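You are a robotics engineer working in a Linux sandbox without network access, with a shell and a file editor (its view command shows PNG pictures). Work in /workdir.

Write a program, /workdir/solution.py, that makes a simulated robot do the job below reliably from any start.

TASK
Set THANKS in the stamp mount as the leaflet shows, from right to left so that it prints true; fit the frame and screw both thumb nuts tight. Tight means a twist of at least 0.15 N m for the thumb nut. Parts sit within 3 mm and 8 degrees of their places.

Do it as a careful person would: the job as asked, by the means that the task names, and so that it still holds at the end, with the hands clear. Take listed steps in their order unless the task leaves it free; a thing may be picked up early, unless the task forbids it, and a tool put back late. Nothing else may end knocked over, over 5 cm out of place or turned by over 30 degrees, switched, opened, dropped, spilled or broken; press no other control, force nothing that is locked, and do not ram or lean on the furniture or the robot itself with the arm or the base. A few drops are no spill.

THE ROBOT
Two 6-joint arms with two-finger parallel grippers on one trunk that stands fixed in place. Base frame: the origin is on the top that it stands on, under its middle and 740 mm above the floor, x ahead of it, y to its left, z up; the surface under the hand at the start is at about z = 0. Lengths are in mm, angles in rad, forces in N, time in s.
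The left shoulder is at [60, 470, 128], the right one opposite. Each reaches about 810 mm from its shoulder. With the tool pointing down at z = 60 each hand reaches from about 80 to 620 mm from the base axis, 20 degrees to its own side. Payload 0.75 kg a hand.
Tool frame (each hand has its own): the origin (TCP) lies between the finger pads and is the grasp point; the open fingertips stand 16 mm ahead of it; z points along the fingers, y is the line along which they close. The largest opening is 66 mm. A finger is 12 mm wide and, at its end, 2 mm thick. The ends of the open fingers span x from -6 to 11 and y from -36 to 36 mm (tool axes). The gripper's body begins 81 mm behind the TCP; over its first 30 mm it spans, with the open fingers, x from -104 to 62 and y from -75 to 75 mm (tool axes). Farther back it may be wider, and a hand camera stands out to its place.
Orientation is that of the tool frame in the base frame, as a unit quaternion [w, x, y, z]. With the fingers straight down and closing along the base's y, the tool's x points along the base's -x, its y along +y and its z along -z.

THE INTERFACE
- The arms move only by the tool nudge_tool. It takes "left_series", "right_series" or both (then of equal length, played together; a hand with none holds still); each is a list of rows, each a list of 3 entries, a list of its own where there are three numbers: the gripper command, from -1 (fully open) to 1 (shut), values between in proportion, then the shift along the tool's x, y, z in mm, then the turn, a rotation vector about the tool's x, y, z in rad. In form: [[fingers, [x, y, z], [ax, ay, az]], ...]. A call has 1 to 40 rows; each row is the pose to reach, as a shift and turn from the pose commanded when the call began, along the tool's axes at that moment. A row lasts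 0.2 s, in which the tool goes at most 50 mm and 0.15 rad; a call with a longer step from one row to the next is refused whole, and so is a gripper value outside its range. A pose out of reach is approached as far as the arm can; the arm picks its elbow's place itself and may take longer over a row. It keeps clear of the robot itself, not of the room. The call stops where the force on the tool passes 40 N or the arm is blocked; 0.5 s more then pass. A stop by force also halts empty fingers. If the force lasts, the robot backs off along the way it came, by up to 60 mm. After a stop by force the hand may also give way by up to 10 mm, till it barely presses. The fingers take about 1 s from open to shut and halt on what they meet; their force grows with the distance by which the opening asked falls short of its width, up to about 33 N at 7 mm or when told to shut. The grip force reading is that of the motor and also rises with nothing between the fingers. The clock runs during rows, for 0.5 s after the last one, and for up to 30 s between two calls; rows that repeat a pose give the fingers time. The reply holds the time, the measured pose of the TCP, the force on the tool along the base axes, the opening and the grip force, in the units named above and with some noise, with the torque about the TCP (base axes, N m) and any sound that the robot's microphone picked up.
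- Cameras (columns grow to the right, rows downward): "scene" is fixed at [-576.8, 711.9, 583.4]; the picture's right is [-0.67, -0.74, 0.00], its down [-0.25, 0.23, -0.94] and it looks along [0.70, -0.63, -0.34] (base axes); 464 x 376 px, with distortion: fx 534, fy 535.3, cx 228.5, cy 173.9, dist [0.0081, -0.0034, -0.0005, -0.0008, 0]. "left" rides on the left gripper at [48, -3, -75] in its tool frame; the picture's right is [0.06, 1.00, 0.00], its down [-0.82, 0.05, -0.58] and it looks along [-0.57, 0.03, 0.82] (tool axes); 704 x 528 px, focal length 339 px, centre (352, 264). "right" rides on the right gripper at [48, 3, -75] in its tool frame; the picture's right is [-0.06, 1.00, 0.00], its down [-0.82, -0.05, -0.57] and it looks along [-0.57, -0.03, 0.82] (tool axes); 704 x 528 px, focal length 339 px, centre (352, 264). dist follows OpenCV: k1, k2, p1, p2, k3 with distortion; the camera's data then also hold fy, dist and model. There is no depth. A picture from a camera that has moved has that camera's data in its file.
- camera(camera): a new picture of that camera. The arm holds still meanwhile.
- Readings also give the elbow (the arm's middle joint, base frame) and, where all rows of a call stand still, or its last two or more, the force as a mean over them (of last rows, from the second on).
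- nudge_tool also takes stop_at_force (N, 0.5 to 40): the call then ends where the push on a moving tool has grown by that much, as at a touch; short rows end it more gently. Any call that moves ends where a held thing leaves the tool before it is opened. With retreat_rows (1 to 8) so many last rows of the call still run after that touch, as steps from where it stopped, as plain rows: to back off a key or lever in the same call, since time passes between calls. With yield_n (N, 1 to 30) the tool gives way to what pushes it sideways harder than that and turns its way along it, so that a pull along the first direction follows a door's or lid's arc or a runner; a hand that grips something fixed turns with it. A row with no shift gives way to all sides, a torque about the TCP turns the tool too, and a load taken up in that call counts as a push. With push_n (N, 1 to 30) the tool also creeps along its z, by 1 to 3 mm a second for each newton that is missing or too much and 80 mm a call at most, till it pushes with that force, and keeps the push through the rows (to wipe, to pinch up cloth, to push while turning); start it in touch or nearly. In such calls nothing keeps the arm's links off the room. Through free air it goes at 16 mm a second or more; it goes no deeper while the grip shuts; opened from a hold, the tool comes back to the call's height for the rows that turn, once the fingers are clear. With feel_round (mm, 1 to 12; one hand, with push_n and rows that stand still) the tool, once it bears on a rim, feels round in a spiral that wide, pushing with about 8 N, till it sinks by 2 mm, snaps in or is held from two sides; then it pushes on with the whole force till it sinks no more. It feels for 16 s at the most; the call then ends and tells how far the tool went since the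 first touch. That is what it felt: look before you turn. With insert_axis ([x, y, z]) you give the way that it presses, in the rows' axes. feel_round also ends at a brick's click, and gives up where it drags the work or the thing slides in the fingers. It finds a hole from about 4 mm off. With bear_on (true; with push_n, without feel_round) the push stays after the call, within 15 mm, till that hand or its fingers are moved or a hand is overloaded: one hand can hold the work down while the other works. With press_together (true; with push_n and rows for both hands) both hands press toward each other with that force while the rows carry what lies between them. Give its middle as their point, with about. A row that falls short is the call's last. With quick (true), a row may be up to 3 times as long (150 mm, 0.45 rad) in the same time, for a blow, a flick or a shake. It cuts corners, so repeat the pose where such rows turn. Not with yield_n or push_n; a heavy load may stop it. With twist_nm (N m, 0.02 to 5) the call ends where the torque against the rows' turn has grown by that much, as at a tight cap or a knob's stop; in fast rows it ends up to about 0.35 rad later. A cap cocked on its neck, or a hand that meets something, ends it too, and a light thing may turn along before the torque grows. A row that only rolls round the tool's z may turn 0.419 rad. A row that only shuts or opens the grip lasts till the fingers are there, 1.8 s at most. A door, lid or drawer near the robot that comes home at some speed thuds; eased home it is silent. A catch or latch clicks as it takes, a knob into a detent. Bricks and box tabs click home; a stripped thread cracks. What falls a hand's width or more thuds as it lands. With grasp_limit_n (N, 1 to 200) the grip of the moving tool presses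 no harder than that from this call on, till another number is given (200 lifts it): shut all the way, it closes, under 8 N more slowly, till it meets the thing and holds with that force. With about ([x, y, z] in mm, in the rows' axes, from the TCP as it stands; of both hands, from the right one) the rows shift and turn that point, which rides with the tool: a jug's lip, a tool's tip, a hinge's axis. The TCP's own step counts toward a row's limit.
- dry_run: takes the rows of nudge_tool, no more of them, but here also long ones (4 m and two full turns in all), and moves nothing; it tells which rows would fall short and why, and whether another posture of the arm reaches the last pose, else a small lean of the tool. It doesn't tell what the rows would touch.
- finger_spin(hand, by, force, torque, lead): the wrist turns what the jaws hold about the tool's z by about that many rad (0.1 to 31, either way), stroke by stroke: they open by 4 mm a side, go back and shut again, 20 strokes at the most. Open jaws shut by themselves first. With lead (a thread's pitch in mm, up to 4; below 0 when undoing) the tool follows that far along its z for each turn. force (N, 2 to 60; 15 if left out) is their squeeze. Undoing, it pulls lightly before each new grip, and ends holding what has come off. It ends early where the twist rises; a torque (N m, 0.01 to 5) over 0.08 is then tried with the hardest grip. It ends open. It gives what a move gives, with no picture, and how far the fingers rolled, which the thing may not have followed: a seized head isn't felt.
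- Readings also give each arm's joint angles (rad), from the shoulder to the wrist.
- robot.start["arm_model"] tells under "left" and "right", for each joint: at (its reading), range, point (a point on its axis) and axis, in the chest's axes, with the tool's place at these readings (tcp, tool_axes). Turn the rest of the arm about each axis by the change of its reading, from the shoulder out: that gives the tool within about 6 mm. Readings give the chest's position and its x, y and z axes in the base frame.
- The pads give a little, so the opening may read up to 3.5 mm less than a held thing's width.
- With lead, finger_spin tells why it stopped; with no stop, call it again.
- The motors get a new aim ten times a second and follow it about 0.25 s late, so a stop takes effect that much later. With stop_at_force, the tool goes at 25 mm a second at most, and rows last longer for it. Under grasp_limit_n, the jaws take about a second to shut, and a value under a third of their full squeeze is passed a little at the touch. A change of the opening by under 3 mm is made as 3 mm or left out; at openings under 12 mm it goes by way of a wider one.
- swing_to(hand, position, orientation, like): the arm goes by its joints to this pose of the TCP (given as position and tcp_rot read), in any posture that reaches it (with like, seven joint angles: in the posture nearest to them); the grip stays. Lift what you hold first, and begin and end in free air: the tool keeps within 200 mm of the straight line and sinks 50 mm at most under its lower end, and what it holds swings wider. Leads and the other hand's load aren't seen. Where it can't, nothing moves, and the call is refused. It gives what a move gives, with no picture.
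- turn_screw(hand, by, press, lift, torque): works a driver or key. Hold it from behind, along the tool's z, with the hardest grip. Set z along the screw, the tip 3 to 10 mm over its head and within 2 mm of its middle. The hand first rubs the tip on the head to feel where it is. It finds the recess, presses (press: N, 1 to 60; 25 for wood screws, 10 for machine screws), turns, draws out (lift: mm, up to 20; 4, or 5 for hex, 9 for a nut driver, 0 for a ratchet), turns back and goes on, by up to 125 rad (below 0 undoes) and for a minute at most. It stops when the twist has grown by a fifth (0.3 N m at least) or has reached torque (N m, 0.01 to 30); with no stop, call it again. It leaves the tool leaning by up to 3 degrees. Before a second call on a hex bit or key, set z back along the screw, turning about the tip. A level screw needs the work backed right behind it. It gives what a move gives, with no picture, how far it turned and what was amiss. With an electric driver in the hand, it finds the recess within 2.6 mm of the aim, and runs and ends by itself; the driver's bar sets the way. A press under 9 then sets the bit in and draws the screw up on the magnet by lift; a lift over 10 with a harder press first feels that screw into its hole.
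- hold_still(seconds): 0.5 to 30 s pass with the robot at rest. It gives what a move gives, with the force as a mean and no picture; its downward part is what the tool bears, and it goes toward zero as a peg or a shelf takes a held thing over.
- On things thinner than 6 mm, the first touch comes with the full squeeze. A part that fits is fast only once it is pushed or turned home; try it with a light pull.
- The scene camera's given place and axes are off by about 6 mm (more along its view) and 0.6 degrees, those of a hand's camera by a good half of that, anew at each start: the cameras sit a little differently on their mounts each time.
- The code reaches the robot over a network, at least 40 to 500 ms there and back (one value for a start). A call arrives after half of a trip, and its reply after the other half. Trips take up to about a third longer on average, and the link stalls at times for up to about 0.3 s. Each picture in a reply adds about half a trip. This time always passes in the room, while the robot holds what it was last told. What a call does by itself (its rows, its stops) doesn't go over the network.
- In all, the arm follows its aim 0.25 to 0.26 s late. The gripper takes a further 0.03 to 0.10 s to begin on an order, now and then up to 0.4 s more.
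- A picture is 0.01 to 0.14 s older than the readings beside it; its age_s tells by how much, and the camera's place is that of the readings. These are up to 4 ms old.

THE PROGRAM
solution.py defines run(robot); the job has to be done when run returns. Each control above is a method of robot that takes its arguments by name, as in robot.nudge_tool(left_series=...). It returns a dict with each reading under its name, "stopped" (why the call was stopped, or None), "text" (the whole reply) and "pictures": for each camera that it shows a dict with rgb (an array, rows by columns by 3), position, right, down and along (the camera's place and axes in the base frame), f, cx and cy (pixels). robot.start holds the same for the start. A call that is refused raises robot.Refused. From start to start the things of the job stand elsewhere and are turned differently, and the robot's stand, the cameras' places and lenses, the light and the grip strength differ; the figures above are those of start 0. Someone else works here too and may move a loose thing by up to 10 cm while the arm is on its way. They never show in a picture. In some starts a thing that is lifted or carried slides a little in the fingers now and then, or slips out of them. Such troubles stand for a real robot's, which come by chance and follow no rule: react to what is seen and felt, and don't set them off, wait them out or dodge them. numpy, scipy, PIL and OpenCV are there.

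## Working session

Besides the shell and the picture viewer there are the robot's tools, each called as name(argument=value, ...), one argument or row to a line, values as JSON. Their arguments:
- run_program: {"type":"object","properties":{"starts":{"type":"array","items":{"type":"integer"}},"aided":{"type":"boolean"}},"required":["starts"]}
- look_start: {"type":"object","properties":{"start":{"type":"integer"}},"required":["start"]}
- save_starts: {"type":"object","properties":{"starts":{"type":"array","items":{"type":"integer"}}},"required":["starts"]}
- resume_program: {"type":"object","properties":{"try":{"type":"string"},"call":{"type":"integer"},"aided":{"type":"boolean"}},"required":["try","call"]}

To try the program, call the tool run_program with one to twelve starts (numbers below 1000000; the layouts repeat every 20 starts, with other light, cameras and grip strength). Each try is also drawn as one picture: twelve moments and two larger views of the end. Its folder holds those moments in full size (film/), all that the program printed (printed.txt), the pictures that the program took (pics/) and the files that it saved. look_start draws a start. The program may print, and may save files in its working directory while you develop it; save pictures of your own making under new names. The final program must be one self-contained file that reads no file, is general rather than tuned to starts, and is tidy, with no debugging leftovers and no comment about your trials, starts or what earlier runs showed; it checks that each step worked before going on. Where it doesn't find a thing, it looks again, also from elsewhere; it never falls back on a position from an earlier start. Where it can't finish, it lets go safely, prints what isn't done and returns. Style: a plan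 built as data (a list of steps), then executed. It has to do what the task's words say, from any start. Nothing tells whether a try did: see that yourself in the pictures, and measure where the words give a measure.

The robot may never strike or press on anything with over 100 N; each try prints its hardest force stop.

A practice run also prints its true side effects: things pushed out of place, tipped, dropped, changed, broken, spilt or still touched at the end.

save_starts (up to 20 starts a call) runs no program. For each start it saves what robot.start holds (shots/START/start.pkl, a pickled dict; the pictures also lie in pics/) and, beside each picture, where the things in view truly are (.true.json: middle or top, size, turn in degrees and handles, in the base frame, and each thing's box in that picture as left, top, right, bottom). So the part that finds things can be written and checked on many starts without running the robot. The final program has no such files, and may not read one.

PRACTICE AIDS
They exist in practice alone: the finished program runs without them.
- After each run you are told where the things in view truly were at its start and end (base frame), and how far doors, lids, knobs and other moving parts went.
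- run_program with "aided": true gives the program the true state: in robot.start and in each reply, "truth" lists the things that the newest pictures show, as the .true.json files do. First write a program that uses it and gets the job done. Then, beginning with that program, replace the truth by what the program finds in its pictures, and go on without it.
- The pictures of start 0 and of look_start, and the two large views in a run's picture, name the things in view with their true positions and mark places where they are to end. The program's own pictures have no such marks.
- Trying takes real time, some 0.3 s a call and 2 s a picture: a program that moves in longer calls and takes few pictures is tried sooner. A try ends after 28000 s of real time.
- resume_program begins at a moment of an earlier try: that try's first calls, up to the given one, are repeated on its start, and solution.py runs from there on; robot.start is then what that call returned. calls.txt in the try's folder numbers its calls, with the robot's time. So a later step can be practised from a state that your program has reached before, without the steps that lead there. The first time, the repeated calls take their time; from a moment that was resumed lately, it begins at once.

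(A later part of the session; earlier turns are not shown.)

View /workdir/dev/m1.png

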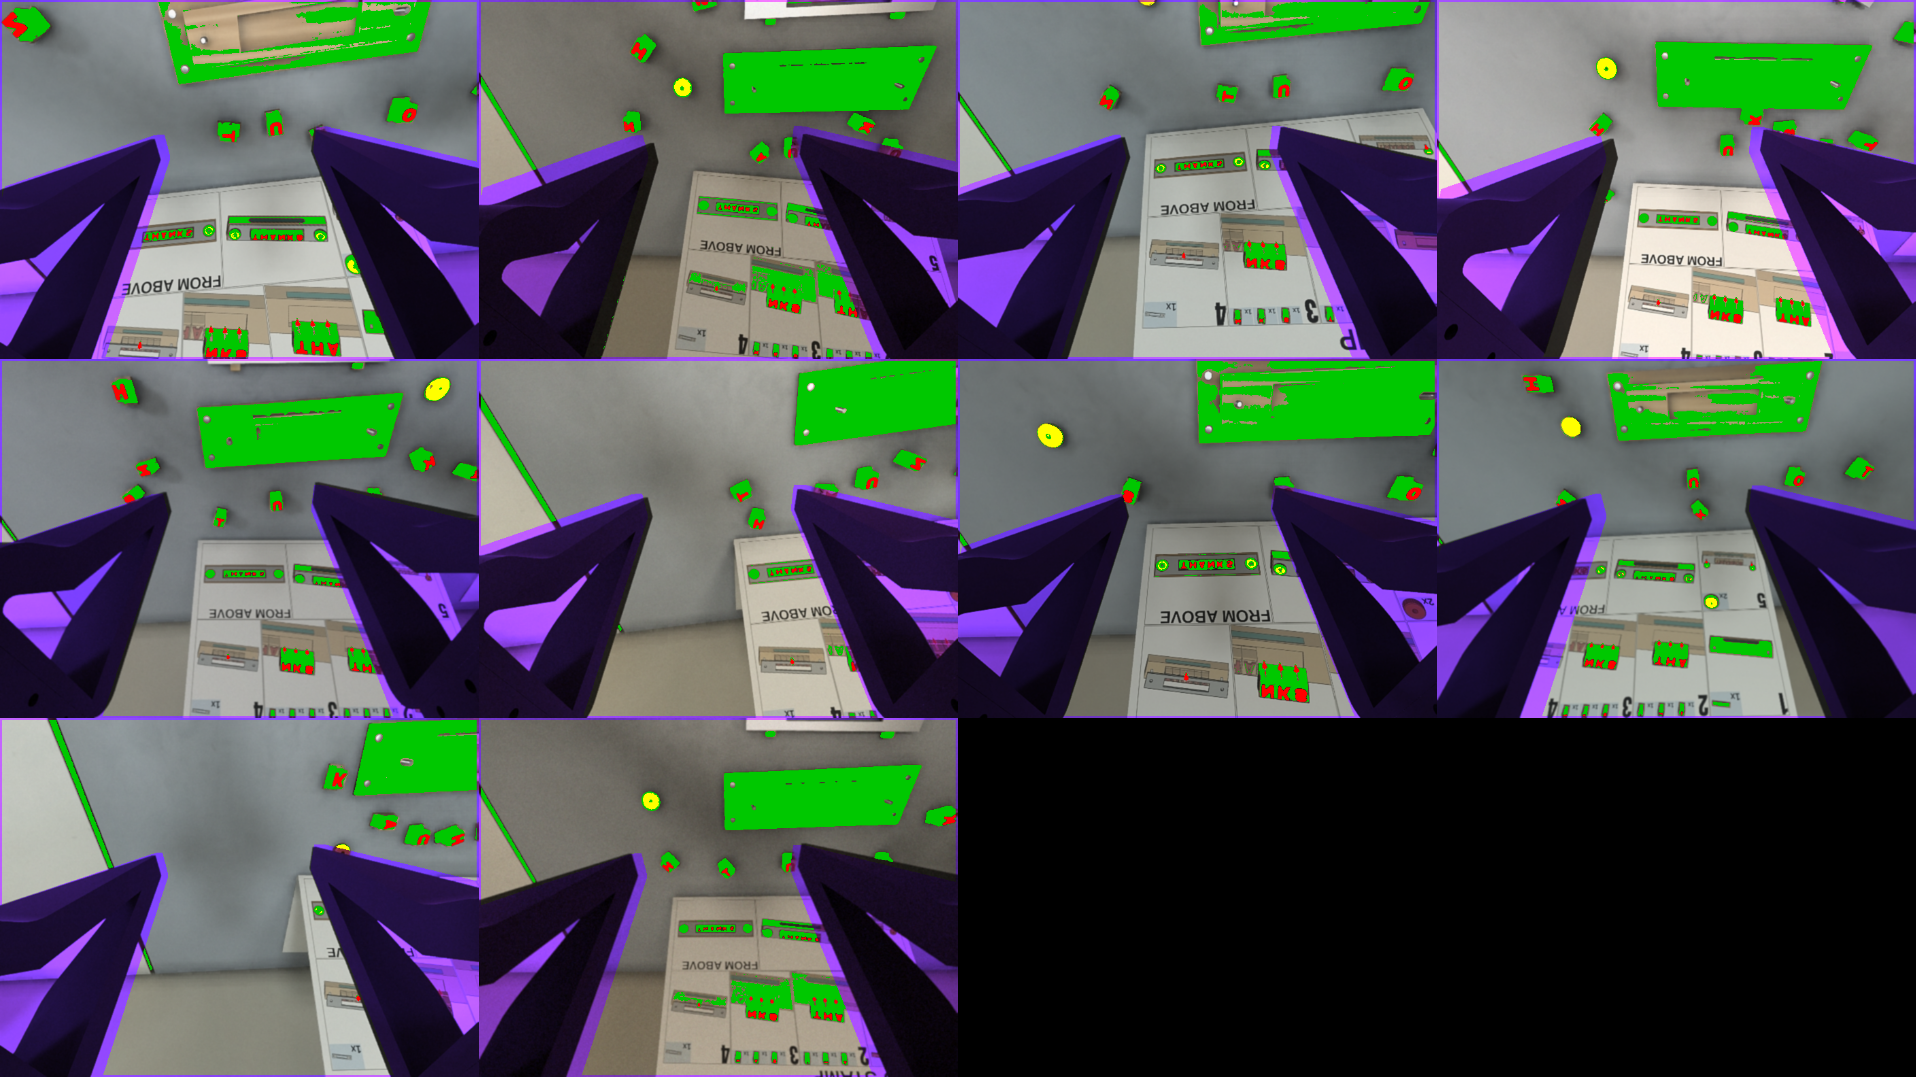

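```bash
cd /workdir && ls -la src dev && cat src/a_geom.py src/b_shapes.py
```

```text
dev:
total 16260
drwxr-xr-x 2 agent agent    4096 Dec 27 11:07 .
drwxr-xr-x 8 agent agent    4096 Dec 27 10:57 ..
-rw-r--r-- 1 agent agent     821 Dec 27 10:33 an3.py
-rw-r--r-- 1 agent agent    2081 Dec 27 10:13 ba0.py
-rw-r--r-- 1 agent agent    3851 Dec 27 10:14 ba1.py
-rw-r--r-- 1 agent agent    2075 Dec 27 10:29 ba2.py
-rw-r--r-- 1 agent agent     733 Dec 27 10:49 ba3.py
-rw-r--r-- 1 agent agent    1044 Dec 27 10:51 ba4.py
-rw-r--r-- 1 agent agent    1678 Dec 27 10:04 base.py
-rw-r--r-- 1 agent agent    3920 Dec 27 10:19 base2.py
-rw-r--r-- 1 agent agent    7242 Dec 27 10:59 blk.pkl
-rw-r--r-- 1 agent agent    1977 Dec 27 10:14 edge.py
-rw-r--r-- 1 agent agent    3582 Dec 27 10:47 fing.py
-rw-r--r-- 1 agent agent    3047 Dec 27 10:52 fing2.py
-rw-r--r-- 1 agent agent    1253 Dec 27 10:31 hid.py
-rw-r--r-- 1 agent agent   27284 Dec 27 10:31 hid0.pkl
-rw-r--r-- 1 agent agent    1076 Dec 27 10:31 hid2.py
-rw-r--r-- 1 agent agent    1064 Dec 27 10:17 kin.py
-rw-r--r-- 1 agent agent     810 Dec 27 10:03 layouts.py
-rw-r--r-- 1 agent agent     697 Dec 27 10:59 letters0.py
-rw-r--r-- 1 agent agent    4752 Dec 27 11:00 letters1.py
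-rw-r--r-- 1 agent agent     186 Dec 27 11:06 lib.py
-rw-r--r-- 1 agent agent 1948254 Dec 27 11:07 m1.png
-rw-r--r-- 1 agent agent 1397883 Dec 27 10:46 m2.png
-rw-r--r-- 1 agent agent 4176275 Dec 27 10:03 m_left.png
-rw-r--r-- 1 agent agent 4126795 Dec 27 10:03 m_right.png
-rw-r--r-- 1 agent agent 4840276 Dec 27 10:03 m_scene.png
-rw-r--r-- 1 agent agent    1066 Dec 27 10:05 mont.py
-rw-r--r-- 1 agent agent     802 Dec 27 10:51 prof.py
-rw-r--r-- 1 agent agent    5785 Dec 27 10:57 shapefit.py
-rw-r--r-- 1 agent agent    1010 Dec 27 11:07 t_col.py
-rw-r--r-- 1 agent agent    1061 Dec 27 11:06 t_sight.py
-rw-r--r-- 1 agent agent     864 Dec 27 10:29 tri.py

src:
total 44
drwxr-xr-x 2 agent agent 4096 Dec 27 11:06 .
drwxr-xr-x 8 agent agent 4096 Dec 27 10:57 ..
-rw-r--r-- 1 agent agent 1523 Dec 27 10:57 a_geom.py
-rw-r--r-- 1 agent agent 6168 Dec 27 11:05 b_shapes.py
-rw-r--r-- 1 agent agent 7933 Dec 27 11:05 c_sight.py
-rw-r--r-- 1 agent agent 8085 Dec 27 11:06 d_hand.py
-rw-r--r-- 1 agent agent 4200 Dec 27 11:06 e_find.py
import itertools

import cv2
import numpy as np
from scipy.spatial.transform import Rotation


# ---------------------------------------------------------------- geometry (mm, rad, 4 x 4 poses)

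def spin(vector):
    return cv2.Rodrigues(np.asarray(vector, float))[0]


def turn_between(a, b):
    """The rotation vector that takes the axes of pose a to those of pose b."""
    return Rotation.from_matrix(b[:3, :3] @ a[:3, :3].T).as_rotvec()


def pose(position=(0, 0, 0), axes=np.eye(3)):
    result = np.eye(4)
    result[:3, :3], result[:3, 3] = axes, position
    return result


def upright(position, yaw):
    return pose(position, spin((0, 0, yaw)))


def yaw_of(place):
    return np.arctan2(place[1, 0] - place[0, 1], place[0, 0] + place[1, 1])


def tilt_of(place):
    return np.arccos(np.clip(place[2, 2], -1, 1))


def moved(place, shift=(0, 0, 0), turn=(0, 0, 0)):
    """The pose shifted and turned about its own origin, along the outer axes."""
    return pose(place[:3, 3] + shift, spin(turn) @ place[:3, :3])


def carry(place, points):
    return np.asarray(points, float) @ place[:3, :3].T + place[:3, 3]


def unit(vectors):
    return vectors / np.maximum(np.linalg.norm(vectors, axis=-1, keepdims=True), 1e-9)


def grid(*axes):
    return np.array(list(itertools.product(*axes)), float)


def around(reach, step):
    return np.arange(-int(reach / step), int(reach / step) + 1) * step


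inverse, norm = np.linalg.inv, np.linalg.norm
DOWN = np.diag([-1.0, 1.0, -1.0])
UP = np.array([0.0, 0.0, 1.0])


# ---------------------------------------------------------------- the things, as edges that a camera can see

def line(a, b, step, side=(0, 0, 0)):
    """Points along an edge, with its direction and the side from which it shows (zero: any)."""
    a, b = np.array(a, float), np.array(b, float)
    count = max(1, int(norm(b - a) / step))
    points = a + np.arange(1, count + 1)[:, None] / (count + 1) * (b - a)
    return points, np.tile(unit(b - a), (count, 1)), np.tile(np.array(side, float), (count, 1))


def loop(corners, z, step, shows=0):
    """A level, anticlockwise outline; with shows 1 only its near walls count, with -1 only its far ones."""
    return [line((*a, z), (*b, z), step, shows * np.array([b[1] - a[1], a[0] - b[0], 0]))
            for a, b in zip(corners, np.roll(corners, -1, axis=0))]


def oblong(x, y):
    return np.array([(-x, -y), (x, -y), (x, y), (-x, y)])


def ring(radius, count, middle=(0, 0)):
    angles = np.arange(count) * 2 * np.pi / count
    return middle + radius / np.cos(np.pi / count) * np.stack([np.cos(angles), np.sin(angles)], axis=1)


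def posts(corners, low, high, step):
    return [line((*corner, low), (*corner, high), step) for corner in corners]


def box(x, y, low, high):
    return (-x, -y, low), (x, y, high)


class Shape:
    """Edges in a thing's own axes, and the solid boxes that hide some of them."""

    def __init__(self, edges, solids=()):
        self.points, self.tangents, self.sides = (np.vstack(part) for part in zip(*edges))
        self.solids = np.array(solids, float).reshape(-1, 2, 3)

    def shown(self, eye):
        return ((self.sides * (eye - self.points)).sum(1) >= 0) & ~self.hides(self.points, eye, -0.1)

    def hides(self, points, eye, margin):
        rays = (eye - points + 1e-6)[:, None]
        a = (self.solids[:, 0] - margin - points[:, None]) / rays
        b = (self.solids[:, 1] + margin - points[:, None]) / rays
        enter, leave = np.minimum(a, b).max(2), np.maximum(a, b).min(2)
        return ((enter < leave) & (leave > 0) & (enter < 1)).any(1)


# Outlines of the raised letters as seen from above, in tenths of a mm; a letter's top points along its block's y.
LETTERS = {name: [np.reshape(part, (-1, 2)) / 10 for part in parts] for name, parts in {
    "T": [[-73, 39, -24, 39, -24, -80, 24, -80, 24, 39, 73, 39, 73, 80, -73, 80]],
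    "H": [[-73, -80, -26, -80, -26, -20, 26, -20, 26, -80, 73, -80, 73, 80, 26, 80, 26, 22, -26, 22, -26, 80, -73, 80]],
    "A": [[-73, -80, -29, -80, -22, -58, 22, -58, 29, -80, 73, -80, 25, 80, -25, 80], [0, 33, 14, -21, -14, -21]],
    "N": [[-73, -80, -32, -80, 29, -4, 29, -80, 73, -80, 73, 80, 32, 80, -29, 4, -29, 80, -73, 80]],
    "K": [[-24, 13, -73, -80, -22, -80, 7, -24, 29, -43, 29, -80, 73, -80, 73, 80, 29, 80, 29, 13, -19, 80, -73, 80]],
    "S": [[40, 73, 5, 80, -22, 78, -50, 68, -64, 52, -69, 29, -27, 27, -14, 41, 6, 44, 20, 36, 6, 25, -44, 12,
           -66, -3, -73, -27, -66, -53, -48, -72, -15, -80, 20, -79, 48, -71, 66, -53, 73, -26, 29, -23, 17, -38,
           -6, -43, -23, -33, -10, -23, 38, -11, 61, 3, 70, 25, 64, 54]],
    "O": [[-22, 79, -50, 66, -67, 41, -73, 0, -67, -41, -50, -66, -22, -79, 22, -79, 50, -66, 67, -41, 73, 0,
           67, 41, 50, 66, 22, 79], [0, 43, 16, 38, 27, 20, 27, -20, 16, -38, 0, -43, -16, -38, -27, -20, -27, 20, -16, 38]],
    "U": [[-73, 80, -73, -25, -61, -58, -38, -74, 0, -81, 38, -74, 61, -58, 73, -25, 73, 80, 26, 80, 26, -22,
           17, -36, 0, -42, -17, -36, -26, -22, -26, 80]],
}.items()}
LETTER_TOP = 28.4
BLOCK_WIDTH = 19.0
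MOUNT_TOP, RECESS_FLOOR, RECESS_END = 25.2, 17.7, 57.9
STUD_Y, STUD_TOP = 92.0, 40.1
FRAME_THICKNESS, NUT_HEIGHT = 4.0, 11.0


def block_shape(outlines):
    foot, body = oblong(9.5, 15), oblong(9.5, 11)
    edges = loop(foot, 1.6, 2) + loop(foot, 8, 2)[::2] + loop(body, 23.8, 2.5) + loop(oblong(8.5, 9.7), 26, 2.5)
    edges += posts(foot, 1.6, 8, 2) + posts(body, 8, 23.8, 2)
    edges += [line((*a, 8), (*b, 8), 1.5) for a, b in zip(foot, body)]
    for outline in outlines:
        edges += loop(outline, LETTER_TOP, 1.3, -1) + loop(outline, 26, 1.3, 1)
    return Shape(edges, [box(9.5, 15, 1.6, 8), box(9.5, 11, 1.6, 23.8), box(8.5, 9.7, 1.6, 26)])


def mount_shape(with_plate):
    recess = oblong(15.5, RECESS_END)
    edges = loop(oblong(25, 108), MOUNT_TOP, 3) + loop(recess, MOUNT_TOP, 2.5) + loop(recess, RECESS_FLOOR, 4)
    solids = [box(40, 133, 0, 9.4), box(25, 108, 0, RECESS_FLOOR),
              ((-25, -108, 0), (-15.5, 108, MOUNT_TOP)), ((15.5, -108, 0), (25, 108, MOUNT_TOP)),
              ((-25, -108, 0), (25, -RECESS_END, MOUNT_TOP)), ((-25, RECESS_END, 0), (25, 108, MOUNT_TOP))]
    if with_plate:
        edges += loop(oblong(40, 133), 9.4, 4) + loop(oblong(40, 133), 0, 6)
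        for screw in oblong(25, 121):
            edges += loop(ring(3.6, 8, screw), 10.4, 9)
    return Shape(edges, solids)


def frame_shape():
    top = FRAME_THICKNESS
    edges = loop(oblong(21, 106), top, 3) + loop(oblong(12, 58), top, 3) + loop(oblong(21, 106), 0, 6, 1)
    for y in (-STUD_Y, STUD_Y):
        edges += loop(ring(4, 12, (0, y)), top, 9)
    return Shape(edges, [box(21, 106, 0, top - 0.3)])


def nut_shape():
    return Shape(loop(ring(12.6, 48), NUT_HEIGHT, 9) + loop(ring(3.2, 20), NUT_HEIGHT, 9) + loop(ring(12.8, 48), 0, 9, 1))


def finger_shape(opening):
    """The straight edges of both fingers' silhouettes, in the tool's axes."""
    edges = [((-2.0, 0, 14.7), (-23.0, 5.9, -42.4)), ((-0.9, -0.15, 15.87), (7.2, -0.05, 16.24)),
             ((8.6, 2.6, 14.7), (16.0, 19.4, -23.1))]
    return Shape([line(*(np.add(ends, (0, opening / 2, 0)) * (1, side, 1)), step)
                  for side in (-1, 1) for ends, step in zip(edges, (1.7, 0.8, 1.4))])


FINGER_HULLS = [[(-1.5, 0, 16), (8.3, 0, 16.3), (8.4, 2.4, 15.5), (17.5, 22.7, -30.5), (17.5, 4.9, -30.5),
                 (-27, 7, -53), (-27, 45, -53)],
                [(26, 16, -39), (26, 70, -39), (-10, 16, -60), (-10, 70, -60)]]
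SHAPES = {name: block_shape(outlines) for name, outlines in LETTERS.items()}
SHAPES.update(frame=frame_shape(), nut=nut_shape(), mount=mount_shape(True), body=mount_shape(False))
```

```bash
cd /workdir && cat src/c_sight.py src/d_hand.py
```

```text
# ---------------------------------------------------------------- fitting shapes to pictures

def solve(residuals, start, rounds, robust=0, scale=1.0):
    """Gauss-Newton steps; the first robust residuals lose weight beyond scale. Gives the solution and its information."""
    x = np.array(start, float)
    for _ in range(rounds):
        r = residuals(x)
        jacobian = np.stack([(residuals(x + 1e-5 * e) - r) / 1e-5 for e in np.eye(len(x))], axis=1)
        weights = np.r_[1 / (1 + (r[:robust] / scale) ** 2), np.ones(len(r) - robust)]
        information = jacobian.T @ (weights[:, None] * jacobian)
        x -= np.linalg.solve(information, jacobian.T @ (weights * r))
    return x, information


def sample(image, pixels):
    pixels = pixels.astype(np.float32)
    return cv2.remap(image, pixels[..., 0], pixels[..., 1], cv2.INTER_CUBIC, borderMode=cv2.BORDER_REPLICATE)


def edge_field(image, blur):
    """The thin edges of a picture, each as the cosine and sine of twice its normal's angle, spread by blur."""
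    gx, gy = (cv2.Sobel(image, cv2.CV_32F, *order) for order in ((1, 0), (0, 1)))
    strongest = (gx ** 2 + gy ** 2).argmax(2)[..., None]
    light = cv2.GaussianBlur(image.mean(2), (0, 0), 2) + 20
    gx, gy = (np.take_along_axis(g, strongest, 2)[..., 0] / light for g in (gx, gy))
    edges = cv2.Canny((gx * 1000).astype(np.int16), (gy * 1000).astype(np.int16), 120, 240, L2gradient=True) > 0
    angle = 2 * np.arctan2(gy, gx)
    return cv2.GaussianBlur(np.dstack([np.cos(angle), np.sin(angle)]) * edges[..., None], (0, 0), blur) * blur * 2.5


class Fit:
    """Where a shape was found, and how many of its edge points in sight lie on edges of the picture."""

    def __init__(self, place, hits, in_sight, information):
        self.place, self.hits, self.share, self.information = place, hits, hits / max(in_sight, 1), information

    def sound(self, share=0.6, hits=30):
        return self.share >= share and self.hits >= hits


class View:
    """One picture of a hand's camera, and the joints with which it was taken."""

    def __init__(self, hand, picture, joints, opening):
        self.hand, self.joints, self.opening = hand, joints, opening
        self.image = cv2.GaussianBlur(picture["rgb"].astype(np.float32), (0, 0), 0.7)
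        self.focal, self.centre = picture["f"], np.array([picture["cx"], picture["cy"]]) - 0.5
        self.covers = []
        self.update()

    def update(self):
        """Takes over the hand's newest calibration."""
        self.tool = self.hand.true_pose(self.joints)
        self.camera = self.tool @ self.hand.eye
        fingers = np.zeros(self.image.shape[:2], np.uint8)
        for side, hull in itertools.product((-1, 1), FINGER_HULLS):
            corners = self.project(carry(self.tool, np.add(hull, (0, self.opening / 2, 0)) * (1, side, 1)))
            cv2.fillConvexPoly(fingers, cv2.convexHull(corners.round().astype(np.int32)), 1)
        self.free = cv2.dilate(fingers, np.ones((7, 7), np.uint8)) == 0
        self.free[:3] = self.free[-3:] = self.free[:, :3] = self.free[:, -3:] = False

    def project(self, points):
        local = (points - self.camera[:3, 3]) @ self.camera[:3, :3]
        return self.focal * local[..., :2] / np.maximum(local[..., 2:], 1) + self.centre

    def ground(self, pixel, z):
        ray = self.camera[:3, :3] @ np.r_[(pixel - self.centre) / self.focal, 1]
        return self.camera[:3, 3] + ray * (z - self.camera[2, 3]) / min(ray[2], -1e-3)

    def index(self, pixels):
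        limit = np.array(self.free.shape[::-1]) - 1
        whole = np.clip(pixels.round(), 0, limit).astype(int)
        return whole[..., 1], whole[..., 0]

    def sees(self, points):
        return self.free[self.index(self.project(points))]

    def outline(self, shape, place):
        """The shape's points that face the camera and that no other thing hides, with their pixels and normals."""
        eye = self.camera[:3, 3]
        shown = shape.shown(carry(inverse(place), eye))
        for cover, where in self.covers:
            if cover is not shape:
                shown &= ~cover.hides(carry(inverse(where) @ place, shape.points), carry(inverse(where), eye), 0.8)
        points = shape.points[shown]
        pixels = self.project(carry(place, points))
        along = unit(self.project(carry(place, points + 0.1 * shape.tangents[shown])) - pixels)
        return points, pixels, along[:, ::-1] * (1, -1)

    def nearest_edges(self, pixels, normals, reach):
        """How far along each normal the best edge lies, and whether there is one."""
        steps = np.arange(-reach - 1, reach + 1.01, 0.5)
        across = pixels[:, None] + steps[:, None] * normals[:, None]
        along = (normals[:, ::-1] * (1, -1))[:, None]
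        profile = sum(sample(self.image, across + k * along) for k in (-1.5, 0, 1.5)) / 3
        slope = norm(profile[:, 2:] - profile[:, :-2], axis=2) / (profile.mean((1, 2))[:, None] + 20)
        before, here, after = slope[:, :-2], slope[:, 1:-1], slope[:, 2:]
        steps = steps[2:-2]
        merit = here * (here >= np.maximum(before, after)) * (here > 0.03) * np.exp(-(steps / reach) ** 2)
        best = np.arange(len(pixels)), merit.argmax(1)
        bend = np.minimum(before[best] - 2 * here[best] + after[best], -1e-9)
        return steps[best[1]] + 0.25 * (before[best] - after[best]) / bend, merit[best] > 0

    def refine(self, shape, guess, slack, reaches=(5, 3, 2), axes=np.eye(3), masked=True):
        """Draws the shape onto the nearest edges. slack: how far off the guess may be, in shift and turn along axes."""
        def placed(x):
            return moved(guess, axes @ x[:3], axes @ x[3:])

        x = np.zeros(6)
        for reach in reaches:
            points, pixels, normals = self.outline(shape, placed(x))
            inside = self.free[self.index(pixels)] if masked else (abs(pixels - self.centre) < self.centre - 3).all(1)
            if inside.sum() < 12:
                return Fit(guess, 0, 0, None)
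            offsets, found = self.nearest_edges(pixels[inside], normals[inside], reach)
            points, pixels, normals = (part[inside][found] for part in (points, pixels, normals))
            targets = pixels + offsets[found, None] * normals

            def misses(x):
                return ((self.project(carry(placed(x), points)) - targets) * normals).sum(1)

            noise = 0.3 * reach
            x, information = solve(lambda x: np.r_[misses(x) / noise, x / slack], x, 2, len(points), 0.7)
        return Fit(placed(x), int((abs(misses(x)) < 0.7).sum()), int(inside.sum()), information)

    def search(self, shape, guess, offsets, blur, slack, axes=np.eye(3), masked=True):
        """Tries the guess shifted and turned by each row of offsets, and refines the most promising ones."""
        points, _, normals = self.outline(shape, guess)
        if len(points) < 12:
            return Fit(guess, 0, 0, None)
        points, normals = (part[::len(points) // 150 + 1] for part in (points, normals))
        field = edge_field(self.image, blur) * (self.free[..., None] if masked else 1)
        wanted = np.stack([normals[:, 0] ** 2 - normals[:, 1] ** 2, 2 * normals.prod(1)], axis=1)
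        shifts, turns = offsets[:, :3] @ axes.T, offsets[:, 3:] @ axes.T
        arms = points @ guess[:3, :3].T
        scores = []
        for rows in np.array_split(np.arange(len(offsets)), len(offsets) // 2000 + 1):
            turned = arms @ Rotation.from_rotvec(turns[rows]).as_matrix().transpose(0, 2, 1)
            pixels = self.project(turned + guess[:3, 3] + shifts[rows, None])
            scores.append((field[self.index(pixels)] * wanted).sum((1, 2)))
        starts = [moved(guess, shifts[k], turns[k]) for k in np.argsort(-np.concatenate(scores))[:6]]
        fits = [self.refine(shape, start, slack, (2 * blur + 1, blur + 1, 2, 2), axes, masked) for start in starts]
        return max(fits, key=lambda fit: fit.hits)


# ---------------------------------------------------------------- the hands

JOINTS = [0, 1, 3, 4, 5, 6]
WIDEST = 66.0
ROW_TIME = 0.2
# How far each joint's command leads it when it turns down or up, to begin with; the hand keeps this up to date.
FRICTION = np.array([[-3, -27, -5, -3, -5, -3], [3, 9, 7, 3, 3, 3]]) / 1000
TRUST = np.array([0.7, 0.8, 0.7, 0.5, 0.5, 0.5])


class Hand:
    """One arm with its gripper and camera. Poses are true ones: the readings, corrected by the calibration."""

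    def __init__(self, robot, name):
        self.robot, self.name = robot, name
        start = robot.start
        model = start["arm_model"][name]
        chest = pose(start["chest position"], np.transpose(start["chest axes"]))
        self.zero, self.limits = np.array(model["at"])[JOINTS], np.array(model["range"])[JOINTS]
        self.pivots = carry(chest, model["point"])[JOINTS]
        self.axes = unit(np.array(model["axis"])[JOINTS] @ chest[:3, :3].T)
        self.rest = chest @ pose(model["tcp"], Rotation.from_matrix(np.transpose(model["tool_axes"])).as_matrix())
        self.offsets = np.zeros(6)
        self.read(start)
        self.aim = self.forward(self.joints)
        self.given_eye = inverse(self.aim) @ self.camera_pose(start["pictures"][name])
        self.eye = self.given_eye
        self.lead, self.rising = FRICTION.copy(), np.ones(6, int)
        self.grip = -1.0

    @staticmethod
    def camera_pose(picture):
        axes = np.transpose([picture["right"], picture["down"], picture["along"]])
        return pose(picture["position"], Rotation.from_matrix(axes).as_matrix())

    def read(self, reply):
        w, x, y, z = reply[self.name + "_tcp_rot"]
        reading = pose(reply[self.name + "_position"], Rotation.from_quat([x, y, z, w]).as_matrix())
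        self.joints = self.backward(reading, np.array(reply[self.name + "_joint angles"])[JOINTS])
        self.opening = reply[self.name + "_width"]

    def chain(self, joints):
        """The tool's pose, and each joint's axis and a point on it."""
        place, axes, pivots = np.eye(4), [], []
        for axis, pivot, angle in zip(self.axes, self.pivots, joints - self.zero):
            axes.append(place[:3, :3] @ axis)
            pivots.append(carry(place, pivot))
            turn = spin(axis * angle)
            place = place @ pose(pivot - turn @ pivot, turn)
        return place @ self.rest, np.array(axes), np.array(pivots)

    def forward(self, joints):
        return self.chain(joints)[0]

    def backward(self, goal, joints):
        joints = joints.copy()
        for _ in range(40):
            place, axes, pivots = self.chain(joints)
            jacobian = np.vstack([np.cross(axes, place[:3, 3] - pivots).T, axes.T * 200])
            error = np.r_[goal[:3, 3] - place[:3, 3], turn_between(place, goal) * 200]
            if norm(error) < 0.005:
                break
            step = np.linalg.solve(jacobian.T @ jacobian + 4 * np.eye(6), jacobian.T @ error)
            joints += step / max(1, abs(step).max() / 0.4)
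        return joints

    def true_pose(self, joints):
        return self.forward(joints + self.offsets)

    @property
    def tool(self):
        return self.true_pose(self.joints)

    def joints_for(self, goal):
        """The readings with which the tool truly stands at goal."""
        place = self.forward(self.zero)
        seed = self.zero.copy()
        bearing = [np.arctan2(*(p[:2, 3] - self.pivots[0, :2])[::-1]) for p in (place, goal)]
        seed[0] += (bearing[1] - bearing[0]) * self.axes[0, 2]
        roll = turn_between(self.forward(seed), goal) @ self.chain(seed)[1][5]
        seed[5] += roll
        joints = self.backward(goal, seed) - self.offsets
        joints[5] = (joints[5] + np.pi) % (2 * np.pi) - np.pi
        return joints

    def reaches(self, goal, elbow=0.55):
        joints = self.joints_for(goal)
        inside = (joints > self.limits[:, 0] + 0.06).all() and (joints < self.limits[:, 1] - 0.06).all()
        return inside and joints[2] > elbow and norm(self.true_pose(joints) - goal) < 0.1

    def look(self):
        picture = self.robot.camera(camera=self.name)["pictures"][self.name]
        self.joints = self.backward(self.camera_pose(picture) @ inverse(self.given_eye), self.joints)
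        return View(self, picture, self.joints, self.opening)

    def send(self, commands, **options):
        """Plays commanded poses, one a row, with more rows between them where a step would be too long."""
        rows, last = [], self.aim
        for command in commands:
            shift, turn = command[:3, 3] - last[:3, 3], turn_between(last, command)
            parts = int(max(norm(shift) / 47, norm(turn) / 0.142)) + 1
            rows += [moved(last, shift * k / parts, turn * k / parts) for k in range(1, parts + 1)]
            last = command
        for first in range(0, len(rows), 20):
            steps = [inverse(self.aim) @ row for row in rows[first:first + 20]]
            series = [[self.grip, step[:3, 3].tolist(), turn_between(np.eye(4), step).tolist()] for step in steps]
            reply = self.robot.nudge_tool(**{self.name + "_series": series}, **options)
            self.read(reply)
            self.aim = self.aim @ steps[-1]
            if reply["stopped"] or "short by" in reply["text"]:
                self.aim = self.forward(self.joints)
                return False
        return True

    def path(self, start, goal, speed):
        """Joint targets, one a row, that take the tool straight to goal and ease in and out."""
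        begin, end = self.true_pose(start), self.joints_for(goal)
        way = goal[:3, 3] - begin[:3, 3]
        swing = abs((end - start)[5] - (end - start)[0]) + tilt_of(inverse(begin) @ goal)
        need = max(norm(way) / (speed * ROW_TIME), swing / 0.135)
        count = int(need + min(3, 1 + 2 * need))
        pace = np.minimum(np.minimum(np.arange(count) + 1, np.arange(count, 0, -1)), 3)
        for share in np.cumsum(pace) / pace.sum():
            between = start + self.offsets + share * (end - start)
            yield self.backward(pose(begin[:3, 3] + share * way, self.forward(between)[:3, :3]), between) - self.offsets

    def move(self, *goals, speed=200.0, opening=None, touching=False):
        """Goes through the goals, leading each joint by its friction. Tells whether the arm ran to the end."""
        if opening is not None:
            self.grip = 1 - 2 * opening / WIDEST
        target, farthest, rising = self.joints, self.joints.copy(), self.rising.copy()
        commands = []
        for goal in goals:
            for target in self.path(target, goal, speed):
                turned = (target - farthest) * (2 * rising - 1) < -0.0012
                rising = np.where(turned, 1 - rising, rising)
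                farthest = np.where(rising, np.maximum(farthest, target), np.minimum(farthest, target))
                farthest[turned] = target[turned]
                commands.append(self.forward(target + self.lead[rising, range(6)]))
        whole = self.send(commands + commands[-1:])
        if whole and not touching:
            error = np.clip(target - self.joints, -0.012, 0.012) * TRUST
            self.lead[rising, range(6)] += error
            self.lead[1 - rising, range(6)] += error * np.where(rising == self.rising, 1, 0.3)
            middle, half = self.lead.mean(0), np.clip(np.diff(self.lead, axis=0)[0] / 2, 0.001, 1.4 * np.diff(FRICTION, axis=0)[0] / 2)
            self.lead = np.array([middle - half, middle + half])
        self.rising = rising
        return whole

    def settle(self, goal, within=0.7, tries=4, **options):
        """Moves to goal, and corrects until the tool is within that many mm of it."""
        for _ in range(tries):
            self.move(goal, **options)
            if norm(self.tool[:3, 3] - goal[:3, 3]) < within and norm(turn_between(self.tool, goal)) < within / 60:
                return True
        return False

    def set_jaws(self, opening, **options):
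        self.grip = 1 - 2 * opening / WIDEST
        self.send([self.aim], **options)
```

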